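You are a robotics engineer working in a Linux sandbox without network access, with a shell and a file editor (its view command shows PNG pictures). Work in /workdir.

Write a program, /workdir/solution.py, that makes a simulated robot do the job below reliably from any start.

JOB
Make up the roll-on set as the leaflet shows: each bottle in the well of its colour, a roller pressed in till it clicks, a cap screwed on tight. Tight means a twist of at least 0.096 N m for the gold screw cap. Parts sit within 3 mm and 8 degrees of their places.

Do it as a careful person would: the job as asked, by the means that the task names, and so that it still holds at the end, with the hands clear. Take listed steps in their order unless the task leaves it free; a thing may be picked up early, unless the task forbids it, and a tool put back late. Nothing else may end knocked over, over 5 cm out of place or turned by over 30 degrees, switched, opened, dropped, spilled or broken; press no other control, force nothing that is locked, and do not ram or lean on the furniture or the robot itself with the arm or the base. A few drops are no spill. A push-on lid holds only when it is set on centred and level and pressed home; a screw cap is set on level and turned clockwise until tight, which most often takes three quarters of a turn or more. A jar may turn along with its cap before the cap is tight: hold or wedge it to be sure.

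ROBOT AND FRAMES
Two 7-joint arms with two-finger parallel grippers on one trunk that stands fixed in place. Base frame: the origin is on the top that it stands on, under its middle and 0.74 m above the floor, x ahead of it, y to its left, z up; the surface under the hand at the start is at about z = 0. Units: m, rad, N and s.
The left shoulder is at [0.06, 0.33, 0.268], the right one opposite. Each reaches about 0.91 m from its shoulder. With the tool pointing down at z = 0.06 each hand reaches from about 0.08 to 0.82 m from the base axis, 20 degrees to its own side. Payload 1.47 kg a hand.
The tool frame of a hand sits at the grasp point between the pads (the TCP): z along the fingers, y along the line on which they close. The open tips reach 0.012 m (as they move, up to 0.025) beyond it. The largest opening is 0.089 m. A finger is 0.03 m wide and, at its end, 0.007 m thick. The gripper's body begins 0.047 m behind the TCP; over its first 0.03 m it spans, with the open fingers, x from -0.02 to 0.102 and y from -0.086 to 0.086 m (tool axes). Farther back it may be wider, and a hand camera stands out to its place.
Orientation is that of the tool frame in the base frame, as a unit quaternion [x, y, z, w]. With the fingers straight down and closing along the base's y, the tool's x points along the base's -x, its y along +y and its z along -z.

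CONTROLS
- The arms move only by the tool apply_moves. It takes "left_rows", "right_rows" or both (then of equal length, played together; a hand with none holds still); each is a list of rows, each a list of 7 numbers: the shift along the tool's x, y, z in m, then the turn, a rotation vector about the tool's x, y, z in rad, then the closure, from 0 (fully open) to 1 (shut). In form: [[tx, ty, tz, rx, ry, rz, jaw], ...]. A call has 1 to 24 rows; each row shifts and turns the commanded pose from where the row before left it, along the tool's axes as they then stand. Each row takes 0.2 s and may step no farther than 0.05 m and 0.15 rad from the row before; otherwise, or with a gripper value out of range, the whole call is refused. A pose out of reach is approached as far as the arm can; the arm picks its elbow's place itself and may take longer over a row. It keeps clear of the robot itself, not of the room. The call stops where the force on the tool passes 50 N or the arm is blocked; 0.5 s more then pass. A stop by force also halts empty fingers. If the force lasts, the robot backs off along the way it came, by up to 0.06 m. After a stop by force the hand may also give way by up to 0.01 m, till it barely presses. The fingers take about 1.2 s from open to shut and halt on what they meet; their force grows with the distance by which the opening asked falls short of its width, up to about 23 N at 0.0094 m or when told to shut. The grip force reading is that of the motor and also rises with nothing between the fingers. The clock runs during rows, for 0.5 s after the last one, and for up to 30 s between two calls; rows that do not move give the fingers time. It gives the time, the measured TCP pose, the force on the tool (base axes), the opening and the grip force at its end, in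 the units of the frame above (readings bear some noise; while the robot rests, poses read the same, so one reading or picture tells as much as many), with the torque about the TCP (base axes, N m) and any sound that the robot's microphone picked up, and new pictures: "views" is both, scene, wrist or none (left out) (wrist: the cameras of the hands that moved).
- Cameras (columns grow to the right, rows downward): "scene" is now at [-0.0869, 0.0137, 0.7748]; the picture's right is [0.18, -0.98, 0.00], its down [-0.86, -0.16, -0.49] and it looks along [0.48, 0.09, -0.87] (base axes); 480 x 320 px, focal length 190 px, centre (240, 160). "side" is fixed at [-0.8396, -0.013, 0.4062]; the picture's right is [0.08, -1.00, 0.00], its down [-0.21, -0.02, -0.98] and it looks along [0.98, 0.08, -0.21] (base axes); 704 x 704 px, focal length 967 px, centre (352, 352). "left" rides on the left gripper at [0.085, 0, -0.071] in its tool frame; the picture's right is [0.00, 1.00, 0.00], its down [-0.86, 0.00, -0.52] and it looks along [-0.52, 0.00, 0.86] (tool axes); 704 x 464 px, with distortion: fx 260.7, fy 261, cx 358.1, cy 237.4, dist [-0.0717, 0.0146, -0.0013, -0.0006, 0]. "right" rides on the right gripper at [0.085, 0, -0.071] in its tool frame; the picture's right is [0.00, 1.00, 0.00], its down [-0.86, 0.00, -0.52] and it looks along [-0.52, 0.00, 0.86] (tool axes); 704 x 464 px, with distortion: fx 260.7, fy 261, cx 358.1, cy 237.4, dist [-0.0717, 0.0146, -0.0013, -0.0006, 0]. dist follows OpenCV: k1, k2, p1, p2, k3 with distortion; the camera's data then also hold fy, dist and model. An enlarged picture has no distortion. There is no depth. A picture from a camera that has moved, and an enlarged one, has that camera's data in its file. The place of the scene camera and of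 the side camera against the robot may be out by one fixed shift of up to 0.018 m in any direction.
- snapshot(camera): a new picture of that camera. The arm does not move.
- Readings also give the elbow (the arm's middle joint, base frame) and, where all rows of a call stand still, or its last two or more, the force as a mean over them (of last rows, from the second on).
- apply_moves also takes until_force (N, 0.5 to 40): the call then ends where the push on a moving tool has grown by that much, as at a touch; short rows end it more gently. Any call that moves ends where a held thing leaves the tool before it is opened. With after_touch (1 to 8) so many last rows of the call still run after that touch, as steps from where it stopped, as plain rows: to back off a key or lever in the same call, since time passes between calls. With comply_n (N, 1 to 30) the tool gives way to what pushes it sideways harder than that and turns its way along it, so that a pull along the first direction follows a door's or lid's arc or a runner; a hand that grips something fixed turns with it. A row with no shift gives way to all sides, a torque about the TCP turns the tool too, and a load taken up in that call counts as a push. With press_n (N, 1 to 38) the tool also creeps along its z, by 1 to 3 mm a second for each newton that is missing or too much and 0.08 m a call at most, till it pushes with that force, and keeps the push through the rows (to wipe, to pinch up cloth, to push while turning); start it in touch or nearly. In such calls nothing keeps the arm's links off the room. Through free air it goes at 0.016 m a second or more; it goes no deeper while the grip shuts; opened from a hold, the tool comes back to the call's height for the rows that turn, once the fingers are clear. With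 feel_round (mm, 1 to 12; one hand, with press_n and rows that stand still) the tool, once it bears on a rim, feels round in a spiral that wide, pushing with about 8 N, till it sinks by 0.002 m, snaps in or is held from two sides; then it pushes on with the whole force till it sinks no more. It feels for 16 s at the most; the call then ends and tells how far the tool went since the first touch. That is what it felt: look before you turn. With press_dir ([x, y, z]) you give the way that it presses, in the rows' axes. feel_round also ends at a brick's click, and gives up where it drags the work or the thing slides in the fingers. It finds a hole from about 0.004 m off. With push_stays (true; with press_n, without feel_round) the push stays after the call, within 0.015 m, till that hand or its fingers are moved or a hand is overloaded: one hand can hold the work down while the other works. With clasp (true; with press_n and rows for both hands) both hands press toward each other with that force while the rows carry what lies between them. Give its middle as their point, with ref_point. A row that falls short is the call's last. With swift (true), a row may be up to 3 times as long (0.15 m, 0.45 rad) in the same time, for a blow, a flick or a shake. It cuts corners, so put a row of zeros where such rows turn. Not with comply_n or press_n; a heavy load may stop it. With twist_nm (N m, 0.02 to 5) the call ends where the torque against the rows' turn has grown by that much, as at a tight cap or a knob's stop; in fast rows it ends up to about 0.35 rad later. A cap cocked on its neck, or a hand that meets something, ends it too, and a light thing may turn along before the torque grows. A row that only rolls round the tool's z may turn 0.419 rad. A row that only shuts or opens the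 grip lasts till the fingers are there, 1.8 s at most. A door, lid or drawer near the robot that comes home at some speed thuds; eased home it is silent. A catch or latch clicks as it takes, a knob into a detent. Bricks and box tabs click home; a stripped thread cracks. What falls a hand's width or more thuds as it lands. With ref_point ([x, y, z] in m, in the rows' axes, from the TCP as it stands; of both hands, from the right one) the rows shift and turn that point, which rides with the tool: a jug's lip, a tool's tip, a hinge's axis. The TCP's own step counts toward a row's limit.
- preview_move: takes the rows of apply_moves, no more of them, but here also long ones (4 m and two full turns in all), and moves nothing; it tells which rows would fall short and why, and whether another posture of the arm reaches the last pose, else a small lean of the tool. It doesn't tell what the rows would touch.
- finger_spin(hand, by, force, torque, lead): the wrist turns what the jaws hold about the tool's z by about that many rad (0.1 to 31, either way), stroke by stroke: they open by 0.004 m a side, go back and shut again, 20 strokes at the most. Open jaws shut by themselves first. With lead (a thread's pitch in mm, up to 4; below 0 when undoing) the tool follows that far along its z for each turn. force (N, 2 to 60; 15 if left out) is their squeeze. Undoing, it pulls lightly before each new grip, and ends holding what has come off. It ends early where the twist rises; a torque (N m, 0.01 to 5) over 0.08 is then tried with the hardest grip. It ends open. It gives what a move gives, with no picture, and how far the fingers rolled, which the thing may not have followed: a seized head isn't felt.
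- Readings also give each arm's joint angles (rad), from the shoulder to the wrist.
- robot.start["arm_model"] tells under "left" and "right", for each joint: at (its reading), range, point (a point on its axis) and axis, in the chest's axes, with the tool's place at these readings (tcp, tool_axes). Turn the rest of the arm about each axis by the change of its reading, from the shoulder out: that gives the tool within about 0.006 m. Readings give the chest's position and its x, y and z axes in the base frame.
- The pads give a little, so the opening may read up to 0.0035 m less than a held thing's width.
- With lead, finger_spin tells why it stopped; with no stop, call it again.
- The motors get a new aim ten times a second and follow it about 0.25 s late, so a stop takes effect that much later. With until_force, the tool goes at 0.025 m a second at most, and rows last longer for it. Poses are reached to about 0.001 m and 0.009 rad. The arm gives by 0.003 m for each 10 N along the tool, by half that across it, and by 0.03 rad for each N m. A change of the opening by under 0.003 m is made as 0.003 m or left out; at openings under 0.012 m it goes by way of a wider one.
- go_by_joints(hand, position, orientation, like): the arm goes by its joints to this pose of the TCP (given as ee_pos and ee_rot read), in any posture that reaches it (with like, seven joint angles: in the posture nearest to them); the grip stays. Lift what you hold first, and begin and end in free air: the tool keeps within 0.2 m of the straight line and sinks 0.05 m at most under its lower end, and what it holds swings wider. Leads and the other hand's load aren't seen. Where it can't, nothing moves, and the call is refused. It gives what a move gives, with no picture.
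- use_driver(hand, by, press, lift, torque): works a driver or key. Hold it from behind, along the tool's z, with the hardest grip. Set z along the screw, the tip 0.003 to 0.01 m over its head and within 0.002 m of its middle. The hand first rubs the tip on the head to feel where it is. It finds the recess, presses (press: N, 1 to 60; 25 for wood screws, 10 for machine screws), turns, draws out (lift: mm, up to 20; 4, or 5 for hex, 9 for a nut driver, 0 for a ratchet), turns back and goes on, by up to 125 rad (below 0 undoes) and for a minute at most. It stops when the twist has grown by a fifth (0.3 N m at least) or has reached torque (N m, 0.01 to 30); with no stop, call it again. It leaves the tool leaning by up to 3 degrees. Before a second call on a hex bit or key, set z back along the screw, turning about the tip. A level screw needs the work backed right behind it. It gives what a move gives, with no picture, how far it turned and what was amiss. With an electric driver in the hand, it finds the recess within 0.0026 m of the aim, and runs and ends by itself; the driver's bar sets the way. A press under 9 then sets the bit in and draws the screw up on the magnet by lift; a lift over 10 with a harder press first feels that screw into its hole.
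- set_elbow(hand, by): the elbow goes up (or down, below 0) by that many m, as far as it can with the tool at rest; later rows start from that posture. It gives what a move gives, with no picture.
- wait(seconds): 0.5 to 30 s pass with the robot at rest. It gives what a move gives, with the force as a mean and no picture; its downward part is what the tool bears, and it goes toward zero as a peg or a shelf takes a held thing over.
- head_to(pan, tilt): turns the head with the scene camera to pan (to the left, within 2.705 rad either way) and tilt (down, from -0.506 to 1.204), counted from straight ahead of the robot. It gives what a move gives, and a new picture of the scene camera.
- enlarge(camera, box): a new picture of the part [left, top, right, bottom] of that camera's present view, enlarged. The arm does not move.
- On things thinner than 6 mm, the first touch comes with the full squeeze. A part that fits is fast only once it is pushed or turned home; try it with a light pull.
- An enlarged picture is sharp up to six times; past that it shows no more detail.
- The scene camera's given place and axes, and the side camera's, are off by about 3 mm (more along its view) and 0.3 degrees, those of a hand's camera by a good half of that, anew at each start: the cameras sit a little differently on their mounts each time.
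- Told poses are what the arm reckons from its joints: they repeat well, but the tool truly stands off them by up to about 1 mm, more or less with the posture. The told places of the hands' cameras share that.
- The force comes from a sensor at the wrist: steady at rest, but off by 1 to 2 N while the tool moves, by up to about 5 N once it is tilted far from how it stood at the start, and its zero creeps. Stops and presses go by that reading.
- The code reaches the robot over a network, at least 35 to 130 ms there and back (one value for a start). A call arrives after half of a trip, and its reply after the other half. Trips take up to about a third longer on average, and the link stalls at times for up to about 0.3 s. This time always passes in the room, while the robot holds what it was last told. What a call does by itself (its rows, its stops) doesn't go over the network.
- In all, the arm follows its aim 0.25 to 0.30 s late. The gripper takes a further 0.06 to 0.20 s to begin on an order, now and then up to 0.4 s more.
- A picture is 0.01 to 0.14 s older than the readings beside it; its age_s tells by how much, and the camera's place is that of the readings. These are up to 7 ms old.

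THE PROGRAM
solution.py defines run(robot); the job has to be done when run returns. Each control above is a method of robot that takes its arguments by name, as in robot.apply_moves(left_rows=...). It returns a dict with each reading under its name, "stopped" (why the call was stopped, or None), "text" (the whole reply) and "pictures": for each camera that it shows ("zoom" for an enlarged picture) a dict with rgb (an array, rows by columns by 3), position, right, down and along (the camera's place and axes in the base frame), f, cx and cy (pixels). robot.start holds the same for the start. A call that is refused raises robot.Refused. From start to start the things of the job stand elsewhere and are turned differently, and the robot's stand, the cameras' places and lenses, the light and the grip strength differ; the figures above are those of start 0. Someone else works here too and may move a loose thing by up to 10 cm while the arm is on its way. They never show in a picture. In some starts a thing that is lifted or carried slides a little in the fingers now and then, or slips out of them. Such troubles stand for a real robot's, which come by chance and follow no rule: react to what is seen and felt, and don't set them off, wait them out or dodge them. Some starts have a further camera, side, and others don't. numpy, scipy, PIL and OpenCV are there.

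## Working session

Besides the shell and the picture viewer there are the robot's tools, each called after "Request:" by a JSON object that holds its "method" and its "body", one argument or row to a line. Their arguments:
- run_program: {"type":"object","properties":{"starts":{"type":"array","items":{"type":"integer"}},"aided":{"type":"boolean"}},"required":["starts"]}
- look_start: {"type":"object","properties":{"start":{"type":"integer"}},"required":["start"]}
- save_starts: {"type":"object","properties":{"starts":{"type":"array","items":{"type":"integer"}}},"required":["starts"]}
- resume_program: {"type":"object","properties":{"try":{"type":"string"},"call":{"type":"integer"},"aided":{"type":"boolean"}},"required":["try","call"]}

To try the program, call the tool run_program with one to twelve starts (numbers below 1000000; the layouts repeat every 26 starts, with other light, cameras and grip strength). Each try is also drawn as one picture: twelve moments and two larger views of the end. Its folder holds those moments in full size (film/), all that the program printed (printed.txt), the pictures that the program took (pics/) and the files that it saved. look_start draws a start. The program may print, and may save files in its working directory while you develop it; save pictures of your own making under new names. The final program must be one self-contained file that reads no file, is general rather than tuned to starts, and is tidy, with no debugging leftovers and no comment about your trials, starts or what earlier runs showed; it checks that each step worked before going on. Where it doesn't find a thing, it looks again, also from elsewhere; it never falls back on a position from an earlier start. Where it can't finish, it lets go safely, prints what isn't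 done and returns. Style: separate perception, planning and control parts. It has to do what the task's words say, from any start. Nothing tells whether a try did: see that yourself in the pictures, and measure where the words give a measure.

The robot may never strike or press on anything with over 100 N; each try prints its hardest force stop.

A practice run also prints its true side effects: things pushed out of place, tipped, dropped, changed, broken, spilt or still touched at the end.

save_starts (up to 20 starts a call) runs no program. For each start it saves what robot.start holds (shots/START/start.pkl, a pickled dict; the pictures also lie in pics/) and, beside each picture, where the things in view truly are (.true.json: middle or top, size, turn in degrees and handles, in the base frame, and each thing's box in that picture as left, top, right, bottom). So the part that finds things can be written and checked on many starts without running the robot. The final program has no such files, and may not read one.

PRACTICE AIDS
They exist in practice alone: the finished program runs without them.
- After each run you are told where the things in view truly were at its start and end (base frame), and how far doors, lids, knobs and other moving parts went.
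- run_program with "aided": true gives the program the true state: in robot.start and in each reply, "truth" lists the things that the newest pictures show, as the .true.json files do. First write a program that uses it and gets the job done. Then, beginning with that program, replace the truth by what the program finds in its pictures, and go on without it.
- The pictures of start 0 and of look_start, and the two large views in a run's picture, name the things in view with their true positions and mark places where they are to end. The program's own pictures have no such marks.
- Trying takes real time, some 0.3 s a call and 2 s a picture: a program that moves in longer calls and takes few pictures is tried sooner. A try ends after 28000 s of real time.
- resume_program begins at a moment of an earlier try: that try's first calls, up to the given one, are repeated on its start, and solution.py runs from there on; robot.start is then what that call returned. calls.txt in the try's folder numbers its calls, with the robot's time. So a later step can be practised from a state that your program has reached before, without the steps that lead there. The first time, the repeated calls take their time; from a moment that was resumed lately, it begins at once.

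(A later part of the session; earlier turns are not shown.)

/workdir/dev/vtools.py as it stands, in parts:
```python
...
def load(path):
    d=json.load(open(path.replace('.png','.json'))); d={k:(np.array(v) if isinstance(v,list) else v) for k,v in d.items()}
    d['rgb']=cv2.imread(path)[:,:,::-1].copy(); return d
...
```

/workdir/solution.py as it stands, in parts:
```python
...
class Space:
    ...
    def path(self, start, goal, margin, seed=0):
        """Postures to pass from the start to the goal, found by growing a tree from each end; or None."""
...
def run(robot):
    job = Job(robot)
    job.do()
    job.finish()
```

Request:
{"method": "run_program", "body": {
  "starts": [1034,1035,1036,1037,1038,1039,1040,1041,1042,1043,1044,1055],
  "aided": false
}}

```text
start 1034: the program ran to its end; ended at 1302 s after 678 calls; force stops 0; side effects: none; picture: runs/063_start1034/film.png
truly, at the start (base frame, m): purple roll-on bottle middle [0.293, -0.117, 0.033], turned 43.0 degrees; blue roll-on bottle middle [0.482, 0.262, 0.042], turned -133.0 degrees; green roll-on bottle middle [0.122, -0.187, 0.042], turned 34.0 degrees; red roll-on bottle middle [0.294, -0.167, 0.014], turned 55.0 degrees; roller ball insert middle [0.452, 0.029, 0.008], turned -9.0 degrees; roller ball insert middle [0.285, 0.152, 0.009], turned 22.0 degrees; roller ball insert middle [0.141, -0.078, 0.024], turned -135.0 degrees; gold screw cap middle [0.251, 0.267, 0.013], turned -37.0 degrees; gold screw cap middle [0.522, 0.391, 0.013], turned -117.0 degrees; gold screw cap middle [0.061, -0.196, 0.022], turned 8.0 degrees; gold screw cap middle [0.107, -0.253, 0.022], turned 134.0 degrees; marble oil stand middle [0.304, 0.028, 0.024], turned -135.0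 degrees; roll-on board middle [0.304, 0.028, 0.011], turned -135.0 degrees; roll-on set leaflet middle [0.541, -0.086, 0.133], turned -141.0 degrees
truly, at the end (base frame, m): purple roll-on bottle middle [0.372, 0.096, 0.052], turned 133.0 degrees; blue roll-on bottle middle [0.327, 0.051, 0.052], turned -137.0 degrees; green roll-on bottle middle [0.282, 0.005, 0.052], turned -47.0 degrees; red roll-on bottle middle [0.236, -0.04, 0.052], turned 133.0 degrees; roller ball insert middle [0.282, 0.005, 0.088], turned 55.0 degrees; roller ball insert middle [0.327, 0.051, 0.088], turned 174.0 degrees; roller ball insert middle [0.236, -0.04, 0.088], turned -124.0 degrees; roller ball insert middle [0.372, 0.096, 0.088], turned 39.0 degrees; gold screw cap middle [0.282, 0.005, 0.09], turned 13.0 degrees; gold screw cap middle [0.236, -0.04, 0.09], turned -10.0 degrees; gold screw cap middle [0.327, 0.051, 0.09], turned -117.0 degrees; gold screw cap middle [0.372, 0.096, 0.09], turned 75.0 degrees; roll-on set leaflet middle [0.541, -0.086, 0.133], turned -141.0 degrees; marble oil stand middle [0.304, 0.028, 0.024], turned -135.0 degrees; roll-on board middle [0.304, 0.028, 0.011], turned -135.0 degrees
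Setback: the right hand missed the gold cap
The set is made up.

start 1035: the program ran to its end; ended at 1321 s after 672 calls; force stops 0; side effects: none; picture: runs/063_start1035/film.png
truly, at the start (base frame, m): purple roll-on bottle middle [0.53, 0.168, 0.014], turned -107.0 degrees; blue roll-on bottle middle [0.552, 0.29, 0.042], turned -155.0 degrees; green roll-on bottle middle [0.098, 0.076, 0.014], turned -130.0 degrees; red roll-on bottle middle [0.254, -0.026, 0.042], turned -134.0 degrees; roller ball insert middle [0.4, 0.009, 0.009], turned 152.0 degrees; roller ball insert middle [0.472, 0.401, 0.009], turned 179.0 degrees; roller ball insert middle [0.318, -0.013, 0.009], turned -104.0 degrees; roller ball insert middle [0.164, -0.135, 0.017], turned 147.0 degrees; gold screw cap middle [0.4, 0.431, 0.013], turned 140.0 degrees; gold screw cap middle [0.645, 0.362, 0.013], turned 46.0 degrees; gold screw cap middle [0.085, -0.071, 0.025], turned -135.0 degrees; gold screw cap middle [0.106, -0.106, 0.022], turned -47.0 degrees; roll-on set leaflet middle [0.472, -0.067, 0.133], turned -135.0 degrees; marble oil stand middle [0.339, 0.134, 0.024], turned -135.0 degrees; roll-on board middle [0.339, 0.134, 0.011], turned -135.0 degrees
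truly, at the end (base frame, m): purple roll-on bottle middle [0.408, 0.202, 0.052], turned 133.0 degrees; blue roll-on bottle middle [0.362, 0.157, 0.052], turned -137.0 degrees; green roll-on bottle middle [0.317, 0.112, 0.052], turned -47.0 degrees; red roll-on bottle middle [0.272, 0.066, 0.052], turned -137.0 degrees; roller ball insert middle [0.408, 0.202, 0.088], turned 69.0 degrees; roller ball insert middle [0.317, 0.112, 0.088], turned -38.0 degrees; roller ball insert middle [0.362, 0.157, 0.088], turned 11.0 degrees; roller ball insert middle [0.272, 0.066, 0.088], turned -95.0 degrees; gold screw cap middle [0.317, 0.112, 0.09], turned -117.0 degrees; gold screw cap middle [0.408, 0.202, 0.09], turned 33.0 degrees; gold screw cap middle [0.272, 0.066, 0.09], turned -116.0 degrees; gold screw cap middle [0.362, 0.157, 0.09], turned -134.0 degrees; roll-on set leaflet middle [0.472, -0.067, 0.133], turned -135.0 degrees; marble oil stand middle [0.34, 0.134, 0.024], turned -135.0 degrees; roll-on board middle [0.34, 0.134, 0.011], turned -135.0 degrees
The set is made up.

start 1036: the program ran to its end; ended at 1159 s after 659 calls; force stops 0; side effects: none; picture: runs/063_start1036/film.png
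truly, at the start (base frame, m): purple roll-on bottle middle [0.434, 0.069, 0.014], turned -6.0 degrees; blue roll-on bottle middle [0.286, 0.256, 0.014], turned 153.0 degrees; green roll-on bottle middle [0.189, 0.162, 0.014], turned 87.0 degrees; red roll-on bottle middle [0.281, -0.076, 0.014], turned 90.0 degrees; roller ball insert middle [0.47, 0.131, 0.008], turned 2.0 degrees; roller ball insert middle [0.543, 0.359, 0.018], turned 126.0 degrees; roller ball insert middle [0.371, 0.026, 0.009], turned 45.0 degrees; roller ball insert middle [0.248, 0.181, 0.008], turned 89.0 degrees; gold screw cap middle [0.54, 0.419, 0.022], turned -49.0 degrees; gold screw cap middle [0.693, 0.3, 0.013], turned 154.0 degrees; gold screw cap middle [0.132, 0.056, 0.017], turned 115.0 degrees; gold screw cap middle [0.151, -0.075, 0.022], turned 149.0 degrees; roll-on set leaflet middle [0.459, -0.081, 0.133], turned -138.0 degrees; marble oil stand middle [0.339, 0.134, 0.024], turned -135.0 degrees; roll-on board middle [0.339, 0.134, 0.011], turned -135.0 degrees
truly, at the end (base frame, m): purple roll-on bottle middle [0.408, 0.202, 0.052], turned 43.0 degrees; blue roll-on bottle middle [0.362, 0.157, 0.052], turned -137.0 degrees; green roll-on bottle middle [0.317, 0.112, 0.052], turned 43.0 degrees; red roll-on bottle middle [0.272, 0.066, 0.052], turned 133.0 degrees; roller ball insert middle [0.362, 0.157, 0.088], turned -149.0 degrees; roller ball insert middle [0.272, 0.066, 0.088], turned -110.0 degrees; roller ball insert middle [0.408, 0.202, 0.088], turned 29.0 degrees; roller ball insert middle [0.317, 0.112, 0.088], turned -81.0 degrees; gold screw cap middle [0.272, 0.066, 0.09], turned 77.0 degrees; gold screw cap middle [0.317, 0.112, 0.09], turned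 123.0 degrees; gold screw cap middle [0.408, 0.202, 0.09], turned -84.0 degrees; gold screw cap middle [0.362, 0.157, 0.09], turned -139.0 degrees; roll-on set leaflet middle [0.459, -0.081, 0.133], turned -138.0 degrees; marble oil stand middle [0.34, 0.134, 0.024], turned -135.0 degrees; roll-on board middle [0.34, 0.134, 0.011], turned -135.0 degrees
The set is made up.

start 1037: the program ran to its end; ended at 1006 s after 515 calls; force stops 0; side effects: none; picture: runs/063_start1037/film.png
truly, at the start (base frame, m): purple roll-on bottle middle [0.496, 0.211, 0.042], turned -62.0 degrees; blue roll-on bottle middle [0.322, 0.314, 0.014], turned -148.0 degrees; green roll-on bottle middle [0.198, -0.182, 0.014], turned 20.0 degrees; red roll-on bottle middle [0.394, 0.008, 0.014], turned 144.0 degrees; roller ball insert middle [0.351, -0.011, 0.008], turned 1.0 degrees; roller ball insert middle [0.563, 0.465, 0.009], turned -148.0 degrees; roller ball insert middle [0.198, -0.02, 0.018], turned 90.0 degrees; gold screw cap middle [0.649, 0.252, 0.013], turned 110.0 degrees; gold screw cap middle [0.575, 0.365, 0.022], turned -23.0 degrees; gold screw cap middle [0.194, -0.084, 0.022], turned -56.0 degrees; gold screw cap middle [0.103, -0.059, 0.022], turned -157.0 degrees; roll-on set leaflet middle [0.513, -0.069, 0.133], turned -130.0 degrees; marble oil stand middle [0.339, 0.134, 0.024], turned -135.0 degrees; roll-on board middle [0.339, 0.134, 0.011], turned -135.0 degrees
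truly, at the end (base frame, m): purple roll-on bottle middle [0.408, 0.202, 0.052], turned -47.0 degrees; blue roll-on bottle middle [0.362, 0.157, 0.052], turned -47.0 degrees; green roll-on bottle middle [0.317, 0.112, 0.052], turned 43.0 degrees; red roll-on bottle middle [0.272, 0.067, 0.052], turned 43.0 degrees; roller ball insert middle [0.272, 0.067, 0.088], turned -171.0 degrees; roller ball insert middle [0.362, 0.157, 0.088], turned 9.0 degrees; roller ball insert middle [0.317, 0.112, 0.088], turned -121.0 degrees; roller ball insert middle [0.408, 0.202, 0.088], turned 148.0 degrees; gold screw cap middle [0.362, 0.157, 0.09], turned -76.0 degrees; gold screw cap middle [0.317, 0.112, 0.09], turned -131.0 degrees; gold screw cap middle [0.272, 0.067, 0.09], turned 44.0 degrees; gold screw cap middle [0.408, 0.202, 0.09], turned 50.0 degrees; roll-on set leaflet middle [0.513, -0.069, 0.133], turned -130.0 degrees; marble oil stand middle [0.34, 0.134, 0.024], turned -135.0 degrees; roll-on board middle [0.34, 0.134, 0.011], turned -135.0 degrees
The set is made up.

start 1038: the program ran to its end; ended at 1089 s after 640 calls; force stops 0; side effects: none; picture: runs/063_start1038/film.png
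truly, at the start (base frame, m): purple roll-on bottle middle [0.476, 0.189, 0.042], turned 154.0 degrees; blue roll-on bottle middle [0.425, 0.42, 0.014], turned -116.0 degrees; green roll-on bottle middle [0.049, -0.222, 0.014], turned 58.0 degrees; red roll-on bottle middle [0.396, 0.023, 0.014], turned -63.0 degrees; roller ball insert middle [0.4, 0.101, 0.018], turned 52.0 degrees; roller ball insert middle [0.543, 0.32, 0.018], turned -24.0 degrees; roller ball insert middle [0.262, -0.077, 0.008], turned -110.0 degrees; gold screw cap middle [0.624, 0.388, 0.013], turned -148.0 degrees; gold screw cap middle [0.572, 0.285, 0.022], turned 137.0 degrees; gold screw cap middle [0.084, -0.104, 0.022], turned -55.0 degrees; gold screw cap middle [0.148, -0.064, 0.022], turned -86.0 degrees; roll-on set leaflet middle [0.477, -0.08, 0.133], turned -130.0 degrees; marble oil stand middle [0.304, 0.099, 0.024], turned -135.0 degrees; roll-on board middle [0.304, 0.099, 0.011], turned -135.0 degrees
truly, at the end (base frame, m): purple roll-on bottle middle [0.372, 0.167, 0.052], turned -137.0 degrees; blue roll-on bottle middle [0.327, 0.122, 0.052], turned -47.0 degrees; green roll-on bottle middle [0.282, 0.076, 0.052], turned 43.0 degrees; red roll-on bottle middle [0.236, 0.031, 0.052], turned 43.0 degrees; roller ball insert middle [0.282, 0.076, 0.088], turned 61.0 degrees; roller ball insert middle [0.236, 0.031, 0.088], turned -131.0 degrees; roller ball insert middle [0.327, 0.122, 0.088], turned 32.0 degrees; roller ball insert middle [0.372, 0.167, 0.088], turned 105.0 degrees; gold screw cap middle [0.327, 0.122, 0.09], turned 130.0 degrees; gold screw cap middle [0.236, 0.031, 0.09], turned 42.0 degrees; gold screw cap middle [0.372, 0.167, 0.09], turned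 43.0 degrees; gold screw cap middle [0.282, 0.076, 0.09], turned 45.0 degrees; roll-on set leaflet middle [0.477, -0.08, 0.133], turned -130.0 degrees; marble oil stand middle [0.304, 0.099, 0.024], turned -135.0 degrees; roll-on board middle [0.304, 0.099, 0.011], turned -135.0 degrees
Setback: the purple bottle left the right hand
The set is made up.

start 1039: the program ran to its end; ended at 1121 s after 622 calls; force stops 0; side effects: none; picture: runs/063_start1039/film.png
truly, at the start (base frame, m): purple roll-on bottle middle [0.416, 0.036, 0.014], turned 19.0 degrees; blue roll-on bottle middle [0.536, 0.462, 0.033], turned 99.0 degrees; green roll-on bottle middle [0.216, 0.113, 0.042], turned -20.0 degrees; red roll-on bottle middle [0.366, -0.01, 0.014], turned 98.0 degrees; roller ball insert middle [0.499, 0.244, 0.018], turned -120.0 degrees; roller ball insert middle [0.612, 0.39, 0.008], turned 98.0 degrees; roller ball insert middle [0.21, -0.013, 0.018], turned -115.0 degrees; roller ball insert middle [0.134, -0.161, 0.018], turned -105.0 degrees; gold screw cap middle [0.409, 0.418, 0.013], turned -48.0 degrees; gold screw cap middle [0.51, 0.319, 0.022], turned 47.0 degrees; gold screw cap middle [0.148, -0.111, 0.022], turned -120.0 degrees; gold screw cap middle [0.097, -0.125, 0.022], turned -33.0 degrees; roll-on set leaflet middle [0.516, -0.057, 0.133], turned -134.0 degrees; marble oil stand middle [0.339, 0.134, 0.024], turned -135.0 degrees; roll-on board middle [0.339, 0.134, 0.011], turned -135.0 degrees
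truly, at the end (base frame, m): purple roll-on bottle middle [0.408, 0.202, 0.052], turned -47.0 degrees; blue roll-on bottle middle [0.362, 0.157, 0.052], turned 43.0 degrees; green roll-on bottle middle [0.317, 0.112, 0.052], turned -137.0 degrees; red roll-on bottle middle [0.272, 0.067, 0.052], turned -137.0 degrees; roller ball insert middle [0.362, 0.157, 0.088], turned -86.0 degrees; roller ball insert middle [0.317, 0.112, 0.088], turned 29.0 degrees; roller ball insert middle [0.408, 0.202, 0.088], turned 176.0 degrees; gold screw cap middle [0.272, 0.067, 0.09], turned 135.0 degrees; gold screw cap middle [0.317, 0.112, 0.09], turned 133.0 degrees; gold screw cap middle [0.408, 0.202, 0.09], turned -139.0 degrees; gold screw cap middle [0.362, 0.157, 0.09], turned -167.0 degrees; roll-on set leaflet middle [0.516, -0.057, 0.133], turned -134.0 degrees; marble oil stand middle [0.34, 0.134, 0.024], turned -135.0 degrees; roll-on board middle [0.34, 0.134, 0.011], turned -135.0 degrees
Setback: the gold cap left the right hand
The set is made up.

start 1040: the program ran to its end; ended at 1092 s after 588 calls; force stops 0; side effects: none; picture: runs/063_start1040/film.png
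truly, at the start (base frame, m): purple roll-on bottle middle [0.515, 0.125, 0.014], turned -111.0 degrees; blue roll-on bottle middle [0.506, 0.377, 0.042], turned -155.0 degrees; green roll-on bottle middle [0.197, -0.107, 0.042], turned 68.0 degrees; red roll-on bottle middle [0.392, 0.03, 0.014], turned 139.0 degrees; roller ball insert middle [0.55, 0.215, 0.008], turned 30.0 degrees; roller ball insert middle [0.393, 0.312, 0.009], turned -177.0 degrees; roller ball insert middle [0.317, -0.034, 0.009], turned -140.0 degrees; roller ball insert middle [0.168, -0.159, 0.008], turned -6.0 degrees; gold screw cap middle [0.587, 0.378, 0.022], turned 45.0 degrees; gold screw cap middle [0.603, 0.307, 0.022], turned -43.0 degrees; gold screw cap middle [0.139, 0.074, 0.016], turned 107.0 degrees; gold screw cap middle [0.114, -0.066, 0.022], turned -118.0 degrees; roll-on set leaflet middle [0.556, -0.018, 0.133], turned -134.0 degrees; marble oil stand middle [0.339, 0.134, 0.024], turned -135.0 degrees; roll-on board middle [0.339, 0.134, 0.011], turned -135.0 degrees
truly, at the end (base frame, m): purple roll-on bottle middle [0.408, 0.202, 0.052], turned 133.0 degrees; blue roll-on bottle middle [0.362, 0.157, 0.052], turned 43.0 degrees; green roll-on bottle middle [0.317, 0.112, 0.052], turned -137.0 degrees; red roll-on bottle middle [0.272, 0.067, 0.052], turned 43.0 degrees; roller ball insert middle [0.362, 0.157, 0.088], turned 13.0 degrees; roller ball insert middle [0.317, 0.112, 0.088], turned -132.0 degrees; roller ball insert middle [0.272, 0.067, 0.088], turned 178.0 degrees; roller ball insert middle [0.408, 0.202, 0.088], turned -63.0 degrees; gold screw cap middle [0.272, 0.067, 0.09], turned 44.0 degrees; gold screw cap middle [0.317, 0.112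, 0.09], turned -131.0 degrees; gold screw cap middle [0.362, 0.157, 0.09], turned 178.0 degrees; gold screw cap middle [0.408, 0.202, 0.09], turned -130.0 degrees; marble oil stand middle [0.34, 0.134, 0.024], turned -135.0 degrees; roll-on board middle [0.34, 0.134, 0.011], turned -135.0 degrees; roll-on set leaflet middle [0.556, -0.018, 0.133], turned -134.0 degrees
Setback: the left hand missed the pale roller
The set is made up.

start 1041: the program ran to its end; ended at 1159 s after 626 calls; force stops 0; side effects: none; picture: runs/063_start1041/film.png
truly, at the start (base frame, m): purple roll-on bottle middle [0.502, 0.24, 0.042], turned -123.0 degrees; blue roll-on bottle middle [0.513, 0.301, 0.042], turned 129.0 degrees; green roll-on bottle middle [0.222, -0.079, 0.042], turned -36.0 degrees; red roll-on bottle middle [0.233, -0.007, 0.042], turned 20.0 degrees; roller ball insert middle [0.448, 0.26, 0.017], turned -25.0 degrees; roller ball insert middle [0.558, 0.397, 0.017], turned -53.0 degrees; roller ball insert middle [0.29, -0.015, 0.017], turned -78.0 degrees; roller ball insert middle [0.11, -0.215, 0.009], turned -56.0 degrees; gold screw cap middle [0.411, 0.432, 0.013], turned 102.0 degrees; gold screw cap middle [0.442, 0.447, 0.013], turned 177.0 degrees; gold screw cap middle [0.104, -0.075, 0.022], turned 168.0 degrees; gold screw cap middle [0.166, -0.033, 0.022], turned -163.0 degrees; roll-on set leaflet middle [0.466, -0.033, 0.133], turned -136.0 degrees; marble oil stand middle [0.339, 0.134, 0.024], turned -135.0 degrees; roll-on board middle [0.339, 0.134, 0.011], turned -135.0 degrees
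truly, at the end (base frame, m): purple roll-on bottle middle [0.408, 0.202, 0.052], turned -137.0 degrees; blue roll-on bottle middle [0.362, 0.157, 0.052], turned -47.0 degrees; green roll-on bottle middle [0.317, 0.112, 0.052], turned 43.0 degrees; red roll-on bottle middle [0.272, 0.067, 0.052], turned 133.0 degrees; roller ball insert middle [0.408, 0.202, 0.088], turned -115.0 degrees; roller ball insert middle [0.272, 0.067, 0.088], turned -95.0 degrees; roller ball insert middle [0.317, 0.112, 0.088], turned -90.0 degrees; roller ball insert middle [0.362, 0.157, 0.088], turned -13.0 degrees; gold screw cap middle [0.317, 0.112, 0.09], turned -167.0 degrees; gold screw cap middle [0.272, 0.067, 0.09], turned -94.0 degrees; gold screw cap middle [0.362, 0.157, 0.09], turned -140.0 degrees; gold screw cap middle [0.408, 0.202, 0.09], turned -147.0 degrees; roll-on set leaflet middle [0.466, -0.033, 0.133], turned -136.0 degrees; marble oil stand middle [0.34, 0.134, 0.024], turned -135.0 degrees; roll-on board middle [0.34, 0.134, 0.011], turned -135.0 degrees
The set is made up.

start 1042: the program ran to its end; ended at 1125 s after 611 calls; force stops 0; side effects: none; picture: runs/063_start1042/film.png
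truly, at the start (base frame, m): purple roll-on bottle middle [0.373, 0.076, 0.042], turned 48.0 degrees; blue roll-on bottle middle [0.562, 0.387, 0.042], turned 25.0 degrees; green roll-on bottle middle [0.113, 0.078, 0.014], turned -73.0 degrees; red roll-on bottle middle [0.409, 0.103, 0.042], turned 43.0 degrees; roller ball insert middle [0.483, 0.115, 0.009], turned 114.0 degrees; roller ball insert middle [0.53, 0.349, 0.017], turned 108.0 degrees; roller ball insert middle [0.324, -0.012, 0.008], turned 68.0 degrees; roller ball insert middle [0.162, -0.142, 0.018], turned -176.0 degrees; gold screw cap middle [0.351, 0.323, 0.013], turned 12.0 degrees; gold screw cap middle [0.291, 0.292, 0.013], turned -30.0 degrees; gold screw cap middle [0.015, -0.156, 0.013], turned 35.0 degrees; gold screw cap middle [0.284, -0.155, 0.013], turned -39.0 degrees; roll-on set leaflet middle [0.494, -0.081, 0.133], turned -132.0 degrees; marble oil stand middle [0.339, 0.134, 0.024], turned -135.0 degrees; roll-on board middle [0.339, 0.134, 0.011], turned -135.0 degrees
truly, at the end (base frame, m): purple roll-on bottle middle [0.408, 0.202, 0.052], turned 133.0 degrees; blue roll-on bottle middle [0.362, 0.157, 0.052], turned -137.0 degrees; green roll-on bottle middle [0.317, 0.112, 0.052], turned 43.0 degrees; red roll-on bottle middle [0.272, 0.066, 0.052], turned 133.0 degrees; roller ball insert middle [0.408, 0.202, 0.088], turned -148.0 degrees; roller ball insert middle [0.272, 0.066, 0.088], turned -93.0 degrees; roller ball insert middle [0.362, 0.157, 0.088], turned -155.0 degrees; gold screw cap middle [0.272, 0.066, 0.09], turned -137.0 degrees; gold screw cap middle [0.317, 0.112, 0.09], turned 121.0 degrees; gold screw cap middle [0.408, 0.202, 0.09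], turned -119.0 degrees; gold screw cap middle [0.362, 0.157, 0.09], turned -117.0 degrees; roll-on set leaflet middle [0.494, -0.081, 0.133], turned -132.0 degrees; marble oil stand middle [0.34, 0.134, 0.024], turned -135.0 degrees; roll-on board middle [0.34, 0.134, 0.011], turned -135.0 degrees
Setback: the gold cap left the left hand
The set is made up.

start 1043: the program ran to its end; ended at 1120 s after 620 calls; force stops 0; side effects: none; picture: runs/063_start1043/film.png
truly, at the start (base frame, m): purple roll-on bottle middle [0.392, 0.009, 0.014], turned 178.0 degrees; blue roll-on bottle middle [0.691, 0.362, 0.014], turned 29.0 degrees; green roll-on bottle middle [0.159, -0.08, 0.042], turned -18.0 degrees; red roll-on bottle middle [0.26, -0.045, 0.042], turned 48.0 degrees; roller ball insert middle [0.445, 0.099, 0.009], turned -105.0 degrees; roller ball insert middle [0.512, 0.32, 0.017], turned -58.0 degrees; roller ball insert middle [0.219, -0.001, 0.017], turned -15.0 degrees; roller ball insert middle [0.152, -0.182, 0.008], turned 44.0 degrees; gold screw cap middle [0.544, 0.347, 0.022], turned -126.0 degrees; gold screw cap middle [0.407, 0.305, 0.022], turned 135.0 degrees; gold screw cap middle [0.076, -0.061, 0.022], turned 14.0 degrees; gold screw cap middle [0.107, 0.085, 0.013], turned -33.0 degrees; roll-on set leaflet middle [0.508, -0.065, 0.133], turned -129.0 degrees; marble oil stand middle [0.339, 0.134, 0.024], turned -135.0 degrees; roll-on board middle [0.339, 0.134, 0.011], turned -135.0 degrees
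truly, at the end (base frame, m): purple roll-on bottle middle [0.408, 0.202, 0.052], turned -137.0 degrees; blue roll-on bottle middle [0.362, 0.157, 0.052], turned 43.0 degrees; green roll-on bottle middle [0.317, 0.112, 0.052], turned -47.0 degrees; red roll-on bottle middle [0.272, 0.066, 0.052], turned 43.0 degrees; roller ball insert middle [0.317, 0.112, 0.088], turned -147.0 degrees; roller ball insert middle [0.408, 0.202, 0.088], turned 92.0 degrees; roller ball insert middle [0.362, 0.157, 0.088], turned -148.0 degrees; roller ball insert middle [0.272, 0.066, 0.088], turned -102.0 degrees; gold screw cap middle [0.317, 0.112, 0.09], turned -164.0 degrees; gold screw cap middle [0.272, 0.066, 0.09], turned 45.0 degrees; gold screw cap middle [0.408, 0.202, 0.09], turned 44.0 degrees; gold screw cap middle [0.362, 0.157, 0.09], turned 62.0 degrees; roll-on set leaflet middle [0.508, -0.065, 0.133], turned -129.0 degrees; marble oil stand middle [0.34, 0.134, 0.024], turned -135.0 degrees; roll-on board middle [0.34, 0.134, 0.011], turned -135.0 degrees
The set is made up.

start 1044: the program ran to its end; ended at 994 s after 550 calls; force stops 0; side effects: none; picture: runs/063_start1044/film.png
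truly, at the start (base frame, m): purple roll-on bottle middle [0.505, 0.158, 0.033], turned -158.0 degrees; blue roll-on bottle middle [0.646, 0.266, 0.014], turned -17.0 degrees; green roll-on bottle middle [0.177, -0.099, 0.042], turned -77.0 degrees; red roll-on bottle middle [0.221, -0.049, 0.042], turned 114.0 degrees; roller ball insert middle [0.48, 0.262, 0.018], turned -108.0 degrees; roller ball insert middle [0.269, 0.196, 0.012], turned 130.0 degrees; roller ball insert middle [0.391, 0.047, 0.008], turned -32.0 degrees; roller ball insert middle [0.093, -0.169, 0.009], turned -39.0 degrees; gold screw cap middle [0.573, 0.504, 0.013], turned -107.0 degrees; gold screw cap middle [0.387, 0.406, 0.013], turned 157.0 degrees; gold screw cap middle [0.091, -0.044, 0.022], turned -50.0 degrees; gold screw cap middle [0.169, 0.14, 0.013], turned 9.0 degrees; roll-on set leaflet middle [0.478, -0.081, 0.133], turned -140.0 degrees; marble oil stand middle [0.339, 0.134, 0.024], turned -135.0 degrees; roll-on board middle [0.339, 0.134, 0.011], turned -135.0 degrees
truly, at the end (base frame, m): purple roll-on bottle middle [0.408, 0.202, 0.052], turned 43.0 degrees; blue roll-on bottle middle [0.362, 0.157, 0.052], turned -137.0 degrees; green roll-on bottle middle [0.317, 0.112, 0.052], turned -47.0 degrees; red roll-on bottle middle [0.272, 0.067, 0.052], turned 133.0 degrees; roller ball insert middle [0.317, 0.112, 0.088], turned 30.0 degrees; roller ball insert middle [0.272, 0.067, 0.088], turned 34.0 degrees; roller ball insert middle [0.362, 0.157, 0.088], turned 131.0 degrees; roller ball insert middle [0.408, 0.202, 0.088], turned 114.0 degrees; gold screw cap middle [0.272, 0.067, 0.09], turned 1.0 degrees; gold screw cap middle [0.317, 0.112, 0.09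], turned -138.0 degrees; gold screw cap middle [0.408, 0.202, 0.09], turned -131.0 degrees; gold screw cap middle [0.362, 0.157, 0.09], turned 171.0 degrees; roll-on set leaflet middle [0.478, -0.081, 0.133], turned -140.0 degrees; marble oil stand middle [0.34, 0.134, 0.024], turned -135.0 degrees; roll-on board middle [0.34, 0.134, 0.011], turned -135.0 degrees
Setback: the blue bottle left the left hand
The set is made up.

start 1055: the program ran to its end; ended at 1328 s after 732 calls; force stops 0; side effects: none; picture: runs/063_start1055/film.png
truly, at the start (base frame, m): purple roll-on bottle middle [0.414, -0.02, 0.03], turned -55.0 degrees; blue roll-on bottle middle [0.393, 0.308, 0.014], turned -36.0 degrees; green roll-on bottle middle [0.131, 0.011, 0.014], turned -4.0 degrees; red roll-on bottle middle [0.292, -0.137, 0.033], turned 45.0 degrees; roller ball insert middle [0.523, 0.169, 0.018], turned 101.0 degrees; roller ball insert middle [0.612, 0.24, 0.018], turned 106.0 degrees; roller ball insert middle [0.341, -0.064, 0.008], turned -44.0 degrees; roller ball insert middle [0.196, 0.044, 0.008], turned 63.0 degrees; gold screw cap middle [0.57, 0.198, 0.022], turned -135.0 degrees; gold screw cap middle [0.54, 0.387, 0.013], turned 148.0 degrees; gold screw cap middle [0.129, -0.143, 0.022], turned -19.0 degrees; gold screw cap middle [0.055, -0.201, 0.016], turned -134.0 degrees; roll-on set leaflet middle [0.518, -0.071, 0.133], turned -138.0 degrees; marble oil stand middle [0.339, 0.064, 0.024], turned -135.0 degrees; roll-on board middle [0.339, 0.064, 0.011], turned -135.0 degrees
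truly, at the end (base frame, m): purple roll-on bottle middle [0.407, 0.131, 0.052], turned 43.0 degrees; blue roll-on bottle middle [0.362, 0.086, 0.052], turned -137.0 degrees; green roll-on bottle middle [0.317, 0.041, 0.052], turned 133.0 degrees; red roll-on bottle middle [0.272, -0.004, 0.052], turned 133.0 degrees; roller ball insert middle [0.317, 0.041, 0.088], turned 31.0 degrees; roller ball insert middle [0.272, -0.004, 0.088], turned -153.0 degrees; roller ball insert middle [0.407, 0.131, 0.088], turned 99.0 degrees; roller ball insert middle [0.362, 0.086, 0.088], turned 63.0 degrees; gold screw cap middle [0.272, -0.004, 0.09], turned 41.0 degrees; gold screw cap middle [0.362, 0.086, 0.09], turned 44.0 degrees; gold screw cap middle [0.317, 0.041, 0.09], turned 47.0 degrees; gold screw cap middle [0.407, 0.131, 0.09], turned -70.0 degrees; marble oil stand middle [0.34, 0.064, 0.024], turned -135.0 degrees; roll-on set leaflet middle [0.518, -0.071, 0.133], turned -138.0 degrees; roll-on board middle [0.34, 0.064, 0.011], turned -135.0 degrees
Setback: the left hand missed the green bottle
The set is made up.
```

```bash
cd /workdir && ls runs/063_start1039 runs/063_start1039/film && cat runs/063_start1039/printed.txt && for d in runs/063_start*; do echo "$d clicks: $(grep -ci click $d/calls.txt)"; done; sed -n 1,8p runs/063_start1039/calls.txt | cut -c1-300
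```

```text
runs/063_start1039:
calls.txt
film
film.png
pics
printed.txt
solution.py

runs/063_start1039/film:
00_0s.png
01_33s.png
02_75s.png
03_108s.png
04_153s.png
05_219s.png
06_342s.png
07_467s.png
08_662s.png
09_828s.png
10_994s.png
11_1121s.png
Setback: the gold cap left the right hand
The set is made up.
runs/063_start1034 clicks: 0
runs/063_start1035 clicks: 0
runs/063_start1036 clicks: 0
runs/063_start1037 clicks: 0
runs/063_start1038 clicks: 0
runs/063_start1039 clicks: 0
runs/063_start1040 clicks: 0
runs/063_start1041 clicks: 0
runs/063_start1042 clicks: 0
runs/063_start1043 clicks: 0
runs/063_start1044 clicks: 0
runs/063_start1055 clicks: 0
1 1.1 s apply_moves
2 2.5 s go_by_joints
3 2.6 s snapshot
4 3.8 s go_by_joints
5 5.4 s go_by_joints
6 5.5 s snapshot
7 5.5 s enlarge
8 5.7 s snapshot
```

View /workdir/runs/063_start1039/film.png

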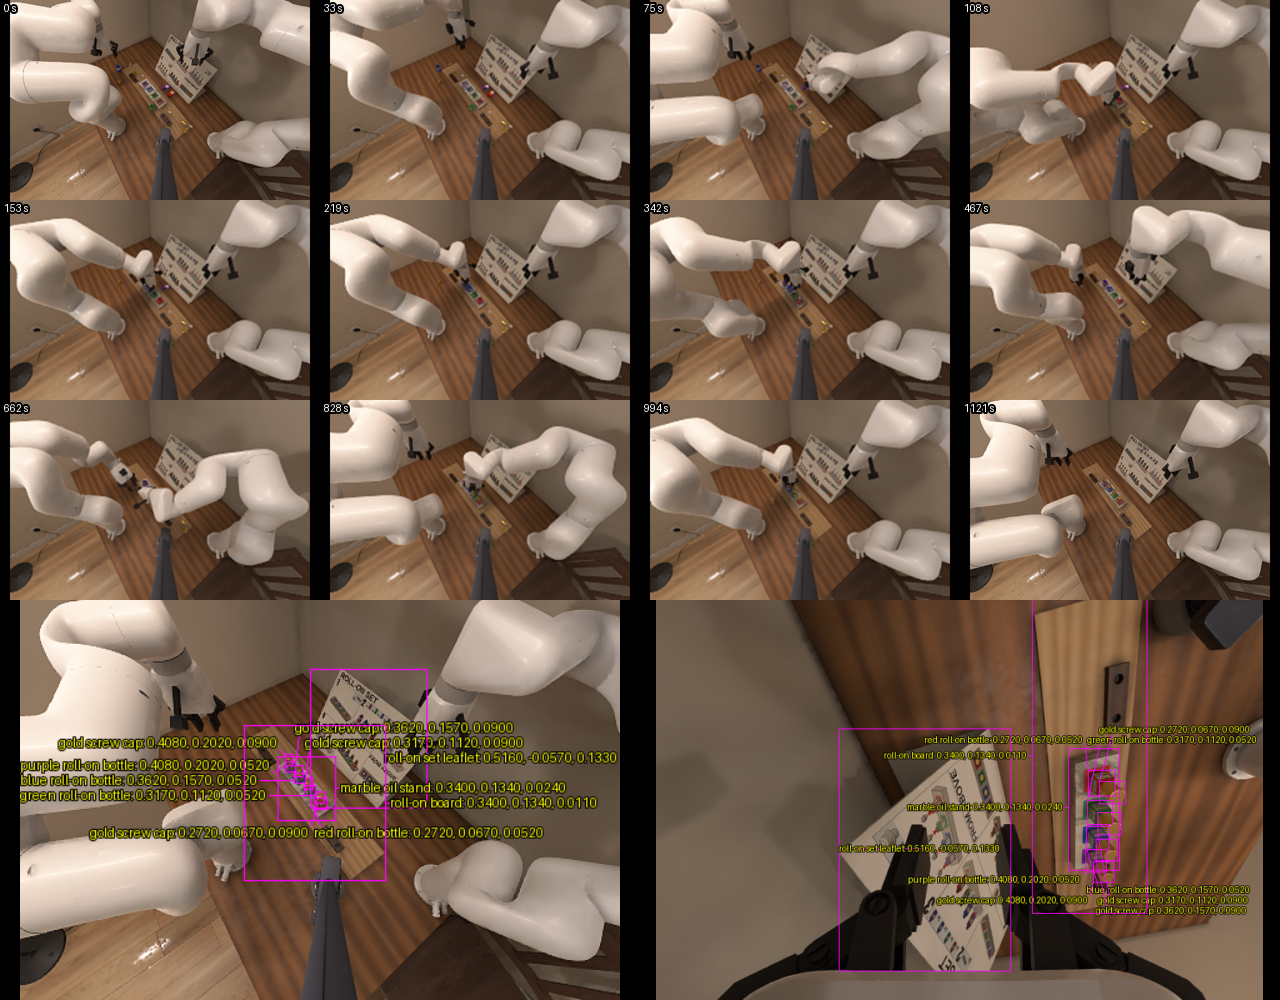

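View /workdir/runs/063_start1042/film.png

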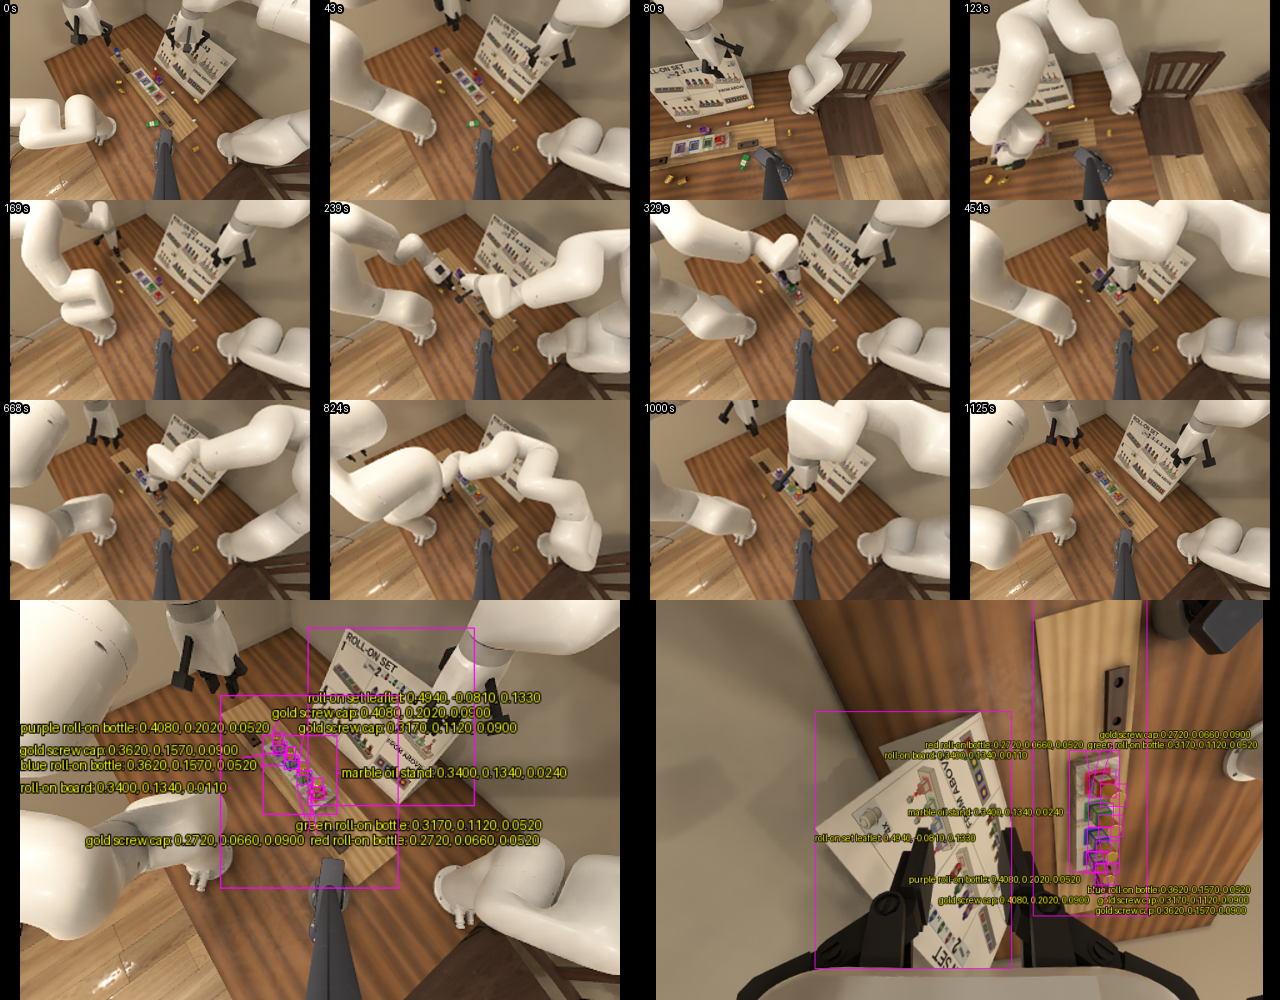

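```bash
cd /workdir && ls runs/063_start1039/pics | grep -v json | tr '\n' ' ' | cut -c1-3000; echo; ls runs/063_start1042/pics | grep -v json | tr '\n' ' ' | cut -c1-3000; echo; cat runs/063_start1039/pics/$(ls runs/063_start1039/pics | grep json | tail -1)
```

```text
000_left.png 000_right.png 000_scene.png 000_side.png 003_left.png 007_left.png 008_zoom.png 009_left.png 011_right.png 012_zoom.png 013_right.png 015_left.png 016_zoom.png 017_zoom.png 018_zoom.png 019_zoom.png 020_zoom.png 023_right.png 024_zoom.png 025_zoom.png 026_zoom.png 027_zoom.png 028_zoom.png 029_zoom.png 030_zoom.png 031_zoom.png 032_zoom.png 033_zoom.png 034_zoom.png 037_left.png 038_zoom.png 039_zoom.png 040_zoom.png 041_zoom.png 042_zoom.png 043_zoom.png 045_right.png 046_zoom.png 047_zoom.png 049_zoom.png 050_zoom.png 051_zoom.png 052_zoom.png 053_zoom.png 054_zoom.png 055_zoom.png 056_zoom.png 057_zoom.png 058_zoom.png 064_zoom.png 081_zoom.png 084_zoom.png 098_zoom.png 099_zoom.png 114_zoom.png 125_zoom.png 127_zoom.png 139_zoom.png 150_zoom.png 151_zoom.png 165_zoom.png 179_zoom.png 181_zoom.png 195_zoom.png 196_zoom.png 208_zoom.png 220_zoom.png 222_zoom.png 234_zoom.png 235_zoom.png 248_zoom.png 261_zoom.png 263_zoom.png 277_zoom.png 278_zoom.png 291_zoom.png 300_zoom.png 303_zoom.png 316_zoom.png 317_zoom.png 331_zoom.png 348_left.png 349_zoom.png 351_right.png 353_left.png 354_zoom.png 357_right.png 358_zoom.png 362_zoom.png 378_zoom.png 380_zoom.png 393_zoom.png 394_zoom.png 406_zoom.png 411_zoom.png 424_zoom.png 426_zoom.png 435_zoom.png 436_zoom.png 452_zoom.png 462_zoom.png 464_zoom.png 482_left.png 484_right.png 486_left.png 487_zoom.png 489_right.png 490_zoom.png 491_zoom.png 493_left.png 494_zoom.png 496_right.png 497_zoom.png 498_zoom.png 499_zoom.png 500_zoom.png 517_zoom.png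 527_zoom.png 529_zoom.png 541_zoom.png 542_zoom.png 558_zoom.png 574_left.png 575_zoom.png 577_right.png 578_zoom.png 581_left.png 582_zoom.png 584_right.png 585_zoom.png 586_zoom.png 589_zoom.png 593_zoom.png 608_zoom.png 610_zoom.png 621_zoom.png 622_zoom.png 638_zoom.png 649_zoom.png 651_zoom.png 663_zoom.png 664_zoom.png 

000_left.png 000_right.png 000_scene.png 000_side.png 003_left.png 006_left.png 007_zoom.png 008_left.png 010_right.png 011_zoom.png 012_right.png 014_left.png 015_zoom.png 017_zoom.png 018_zoom.png 019_zoom.png 020_zoom.png 021_zoom.png 023_right.png 024_zoom.png 025_zoom.png 026_zoom.png 027_zoom.png 028_zoom.png 029_zoom.png 030_zoom.png 033_left.png 034_zoom.png 035_zoom.png 036_zoom.png 037_zoom.png 038_zoom.png 039_zoom.png 040_zoom.png 041_zoom.png 042_zoom.png 043_zoom.png 044_zoom.png 047_right.png 048_zoom.png 049_zoom.png 050_zoom.png 051_zoom.png 052_zoom.png 053_zoom.png 054_zoom.png 055_zoom.png 056_zoom.png 057_zoom.png 058_zoom.png 059_zoom.png 060_zoom.png 061_zoom.png 062_zoom.png 063_zoom.png 064_zoom.png 065_zoom.png 066_zoom.png 072_zoom.png 082_zoom.png 083_zoom.png 094_scene.png 098_zoom.png 111_zoom.png 113_zoom.png 132_zoom.png 133_zoom.png 146_scene.png 149_zoom.png 159_zoom.png 160_zoom.png 171_zoom.png 179_zoom.png 180_zoom.png 190_zoom.png 204_zoom.png 206_zoom.png 218_zoom.png 219_zoom.png 232_zoom.png 246_zoom.png 248_zoom.png 261_zoom.png 262_zoom.png 275_zoom.png 288_zoom.png 290_zoom.png 303_zoom.png 304_zoom.png 318_zoom.png 343_left.png 344_zoom.png 346_right.png 347_zoom.png 350_left.png 351_zoom.png 353_right.png 354_zoom.png 357_zoom.png 369_zoom.png 371_zoom.png 382_zoom.png 383_zoom.png 397_zoom.png 409_left.png 411_right.png 413_left.png 414_zoom.png 415_zoom.png 417_right.png 418_zoom.png 419_zoom.png 421_left.png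 422_zoom.png 423_zoom.png 425_right.png 426_zoom.png 427_zoom.png 428_zoom.png 429_zoom.png 430_zoom.png 433_zoom.png 445_zoom.png 447_zoom.png 460_zoom.png 461_zoom.png 477_zoom.png 486_zoom.png 488_zoom.png 501_zoom.png 502_zoom.png 517_zoom.png 535_left.png 536_zoom.png 538_right.png 539_zoom.png 541_left.png 542_zoom.png 544_right.png 545_zoom.png 546_zoom.png 549_zoom.png 560_zoom.png 562_zoom.png 574_zoom.png 575_zoom.png 592_zoom.png 612_left.png 613_zoom.png 616_right.png 618_left.png 619_zoom.png 621_right.png 622_zoom.png 625_zoom.png 636_zoom.png 638_zoom.png 650_zoom.png 651_zoom.png 

{"position": [0.4824, 0.1586, 0.2478], "right": [-0.5024, -0.8646, 0.005], "down": [-0.7396, 0.4328, 0.5154], "along": [-0.4478, 0.2552, -0.8569], "f": 622.6, "cx": 352.9, "cy": 317.1, "age_s": 0.026}
```

```bash
cd /workdir && grep -n -i "click\|TIGHT\|twist_nm\|torque=" solution.py | cut -c1-200
```

```text
1:"""Make up the roll-on set: bottles into their wells, rollers pressed in, caps screwed tight.
1544:        return any(sound in line for line in reply["text"].splitlines() if "heard" in line for sound in ("snap", "click"))
1561:            hand=self.side, by=angle, torque=torque, lead=float(np.sign(angle)) * THREAD_PITCH / MM)))
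1954:    TIGHT, AIMED_TORQUE = 0.125, 0.14
2040:        clicked = any(hand.press(force, 6) for force in range(9, 31, 3))
2043:        if not clicked:
2044:            raise Trouble(f"the roller did not click into the {oil} bottle")
2053:        turned, tight = 0, False
2055:            if tight:  # too early, so the cap sits cocked: turn it back and set it level
2063:            tight = hand.twist(self.TIGHT)
2064:            if tight and turned > 0.6 * self.THREAD_ANGLE:
2066:            if not tight and turned > 2 * self.THREAD_ANGLE and hand.grasp(cap, CAPS.widths[0]):
2069:        raise Trouble(f"the cap did not screw tight onto the {oil} bottle")
```

```bash
cd /workdir && cat > /tmp/crop.py <<'EOF'
import json, numpy as np, cv2, glob, os
def tiles(run, P, lo, hi):
    out=[]
    for f in sorted(glob.glob(f'{run}/pics/*_zoom.png')):
        n=int(os.path.basename(f)[:3])
        if not lo<=n<=hi: continue
        c=json.load(open(f[:-4]+'.json')); im=cv2.imread(f)
        d=np.array(P)-c['position']; z=d@c['along']
        if z<0.03 or z>0.3: continue
        u=c['cx']+c['f']*(d@c['right'])/z; v=c['cy']+c['f']*(d@c['down'])/z
        r=c['f']*0.035/z
        if not(0<u<im.shape[1] and 0<v<im.shape[0]): continue
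        M=np.array([[100/r,0,100-u*100/r],[0,100/r,100-v*100/r]])
        t=cv2.warpAffine(im,M,(200,200)); cv2.putText(t,f'{run[-4:]}:{n}',(3,14),0,0.5,(0,255,255),1)
        out.append(t)
    return out
a=tiles('runs/063_start1039',[0.272,0.067,0.085],150,700)[:18]
b=tiles('runs/063_start1042',[0.317,0.112,0.085],200,700)[:18]
rows=[]
for t in (a,b):
    t=t+[np.zeros((200,200,3),np.uint8)]*(-len(t)%6)
    rows+= [np.hstack(t[i:i+6]) for i in range(0,len(t),6)]
cv2.imwrite('/tmp/roller_check.png',np.vstack(rows))
EOF
python /tmp/crop.py; sed -n 2025,2133p solution.py
```

```text
    def leave(self, hand):
        hand.release()
        hand.slide(shifted(hand.aim, 0.06 * Z))

    def seat_bottle(self, oil):
        hand, goal = self.set_in(oil, oil, height=0, rise=0.105, rim=STAND_TOP - WELL_FLOOR, entered=0.011)
        hand.sink(6)
        if hand.height_over(goal) > 8 * MM:
            raise Trouble(f"the {oil} bottle stuck in its well")
        self.leave(hand)

    def press_roller(self, oil):
        hand, _ = self.set_in("pale", oil, height=ROLLER_HOME, rise=0.05, rim=0.0095, entered=0.0055)
        self.let_go.add(("pale", oil))
        clicked = any(hand.press(force, 6) for force in range(9, 31, 3))
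        hand.slide(shifted(hand.aim, 0.004 * Z))
        self.leave(hand)
        if not clicked:
            raise Trouble(f"the roller did not click into the {oil} bottle")

    def screw_cap(self, oil):
        hand, goal = self.set_in("gold", oil, height=CAP_LOOSE, rise=0.056, rim=0.017, entered=0.011)
        self.let_go.add(("gold", oil))
        cap = hand.load
        grip_point = to_world(goal, cap.centre) + (CAPS.upper + tip_reach(CAPS.widths[0])) * Z
        hand.release(0.010)
        hand.slide(pose(grip_point, frame(-Z, goal[:3, 0])))
        turned, tight = 0, False
        for _ in range(4):
            if tight:  # too early, so the cap sits cocked: turn it back and set it level
                turned = max(turned - hand.spin(-turned - np.pi, 0.3), 0)
                hand.grip(0)
                hand.sink(4)
            turned += hand.spin(1.2 * self.THREAD_ANGLE, self.AIMED_TORQUE)
            hand.grip(0)
            if not hand.holds(CAPS.widths[0]):
                raise Trouble(f"the cap fell off the {oil} bottle")
            tight = hand.twist(self.TIGHT)
            if tight and turned > 0.6 * self.THREAD_ANGLE:
                return self.leave(hand)
            if not tight and turned > 2 * self.THREAD_ANGLE and hand.grasp(cap, CAPS.widths[0]):
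                self.let_go.remove(("gold", oil))
                raise Trouble(f"the cap did not catch the thread of the {oil} bottle")
        raise Trouble(f"the cap did not screw tight onto the {oil} bottle")


class Job:
    """Works through the leaflet, step by step, and recovers from what goes wrong."""

    ROUNDS, TRIES, MOST_SETBACKS = 3, 2, 20

    def __init__(self, robot):
        self.hands = {side: Hand(robot, side) for side in OTHER}
        arms = {side: hand.arm for side, hand in self.hands.items()}
        self.scene = Scene(arms.values(), robot.start["head pan, tilt"][0])
        planner = Planner(arms, self.scene)
        self.arms = Arms(robot, self.hands, planner)
        self.surveyor = Surveyor(self.arms, planner, self.scene)
        self.handler = Handler(self.arms, planner, self.scene, self.surveyor)
        self.fitter = Fitter(self.arms, planner, self.scene, self.handler)
        self.steps = self.fitter.seat_bottle, self.fitter.press_roller, self.fitter.screw_cap
        self.failures, self.setbacks = (Trouble, robot.Refused, ValueError, LookupError, cv2.error), 0

    def attempt(self, action, *arguments):
        """Do something, and tell whether it worked."""
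        try:
            action(*arguments)
        except self.failures as trouble:
            print(f"Setback: {trouble}")
            self.setbacks += 1
            return False
        return True

    def do(self):
        if not any(self.attempt(self.surveyor.first_survey) for _ in range(3)):
            return
        for done, step in enumerate(self.steps):
            for _, oil, _ in itertools.product(range(self.ROUNDS), OIL_COLOURS, range(self.TRIES)):
                if self.scene.stacks[oil] == done and self.setbacks < self.MOST_SETBACKS:
                    if self.attempt(step, oil):
                        self.scene.stacks[oil] += 1
                    else:
                        self.recover()

    def recover(self):
        """Draw the hands back, lay down what they hold, and look the table over anew."""
        for hand in self.hands.values():
            self.attempt(hand.rest)
            if hand.load is None:
                self.attempt(hand.release)
            if hand.pose[2, 3] < 0.2:
                self.attempt(hand.slide, backed_off(hand.aim, 0.06))
        self.attempt(self.handler.empty_hands)
        self.attempt(self.surveyor.second_survey)

    def finish(self):
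        """Leave the hands empty and clear of the table, and report."""
        self.attempt(self.handler.empty_hands)
        for hand in self.hands.values():
            self.attempt(self.arms.park, hand)
        lacking = [f"{colour}: {', '.join(('bottle', 'roller', 'cap')[count:])}" for colour, count in self.scene.stacks.items() if count < 3]
        print(f"Not done - {'; '.join(lacking)}" if lacking else "The set is made up.")


def run(robot):
    job = Job(robot)
    job.do()
    job.finish()
```

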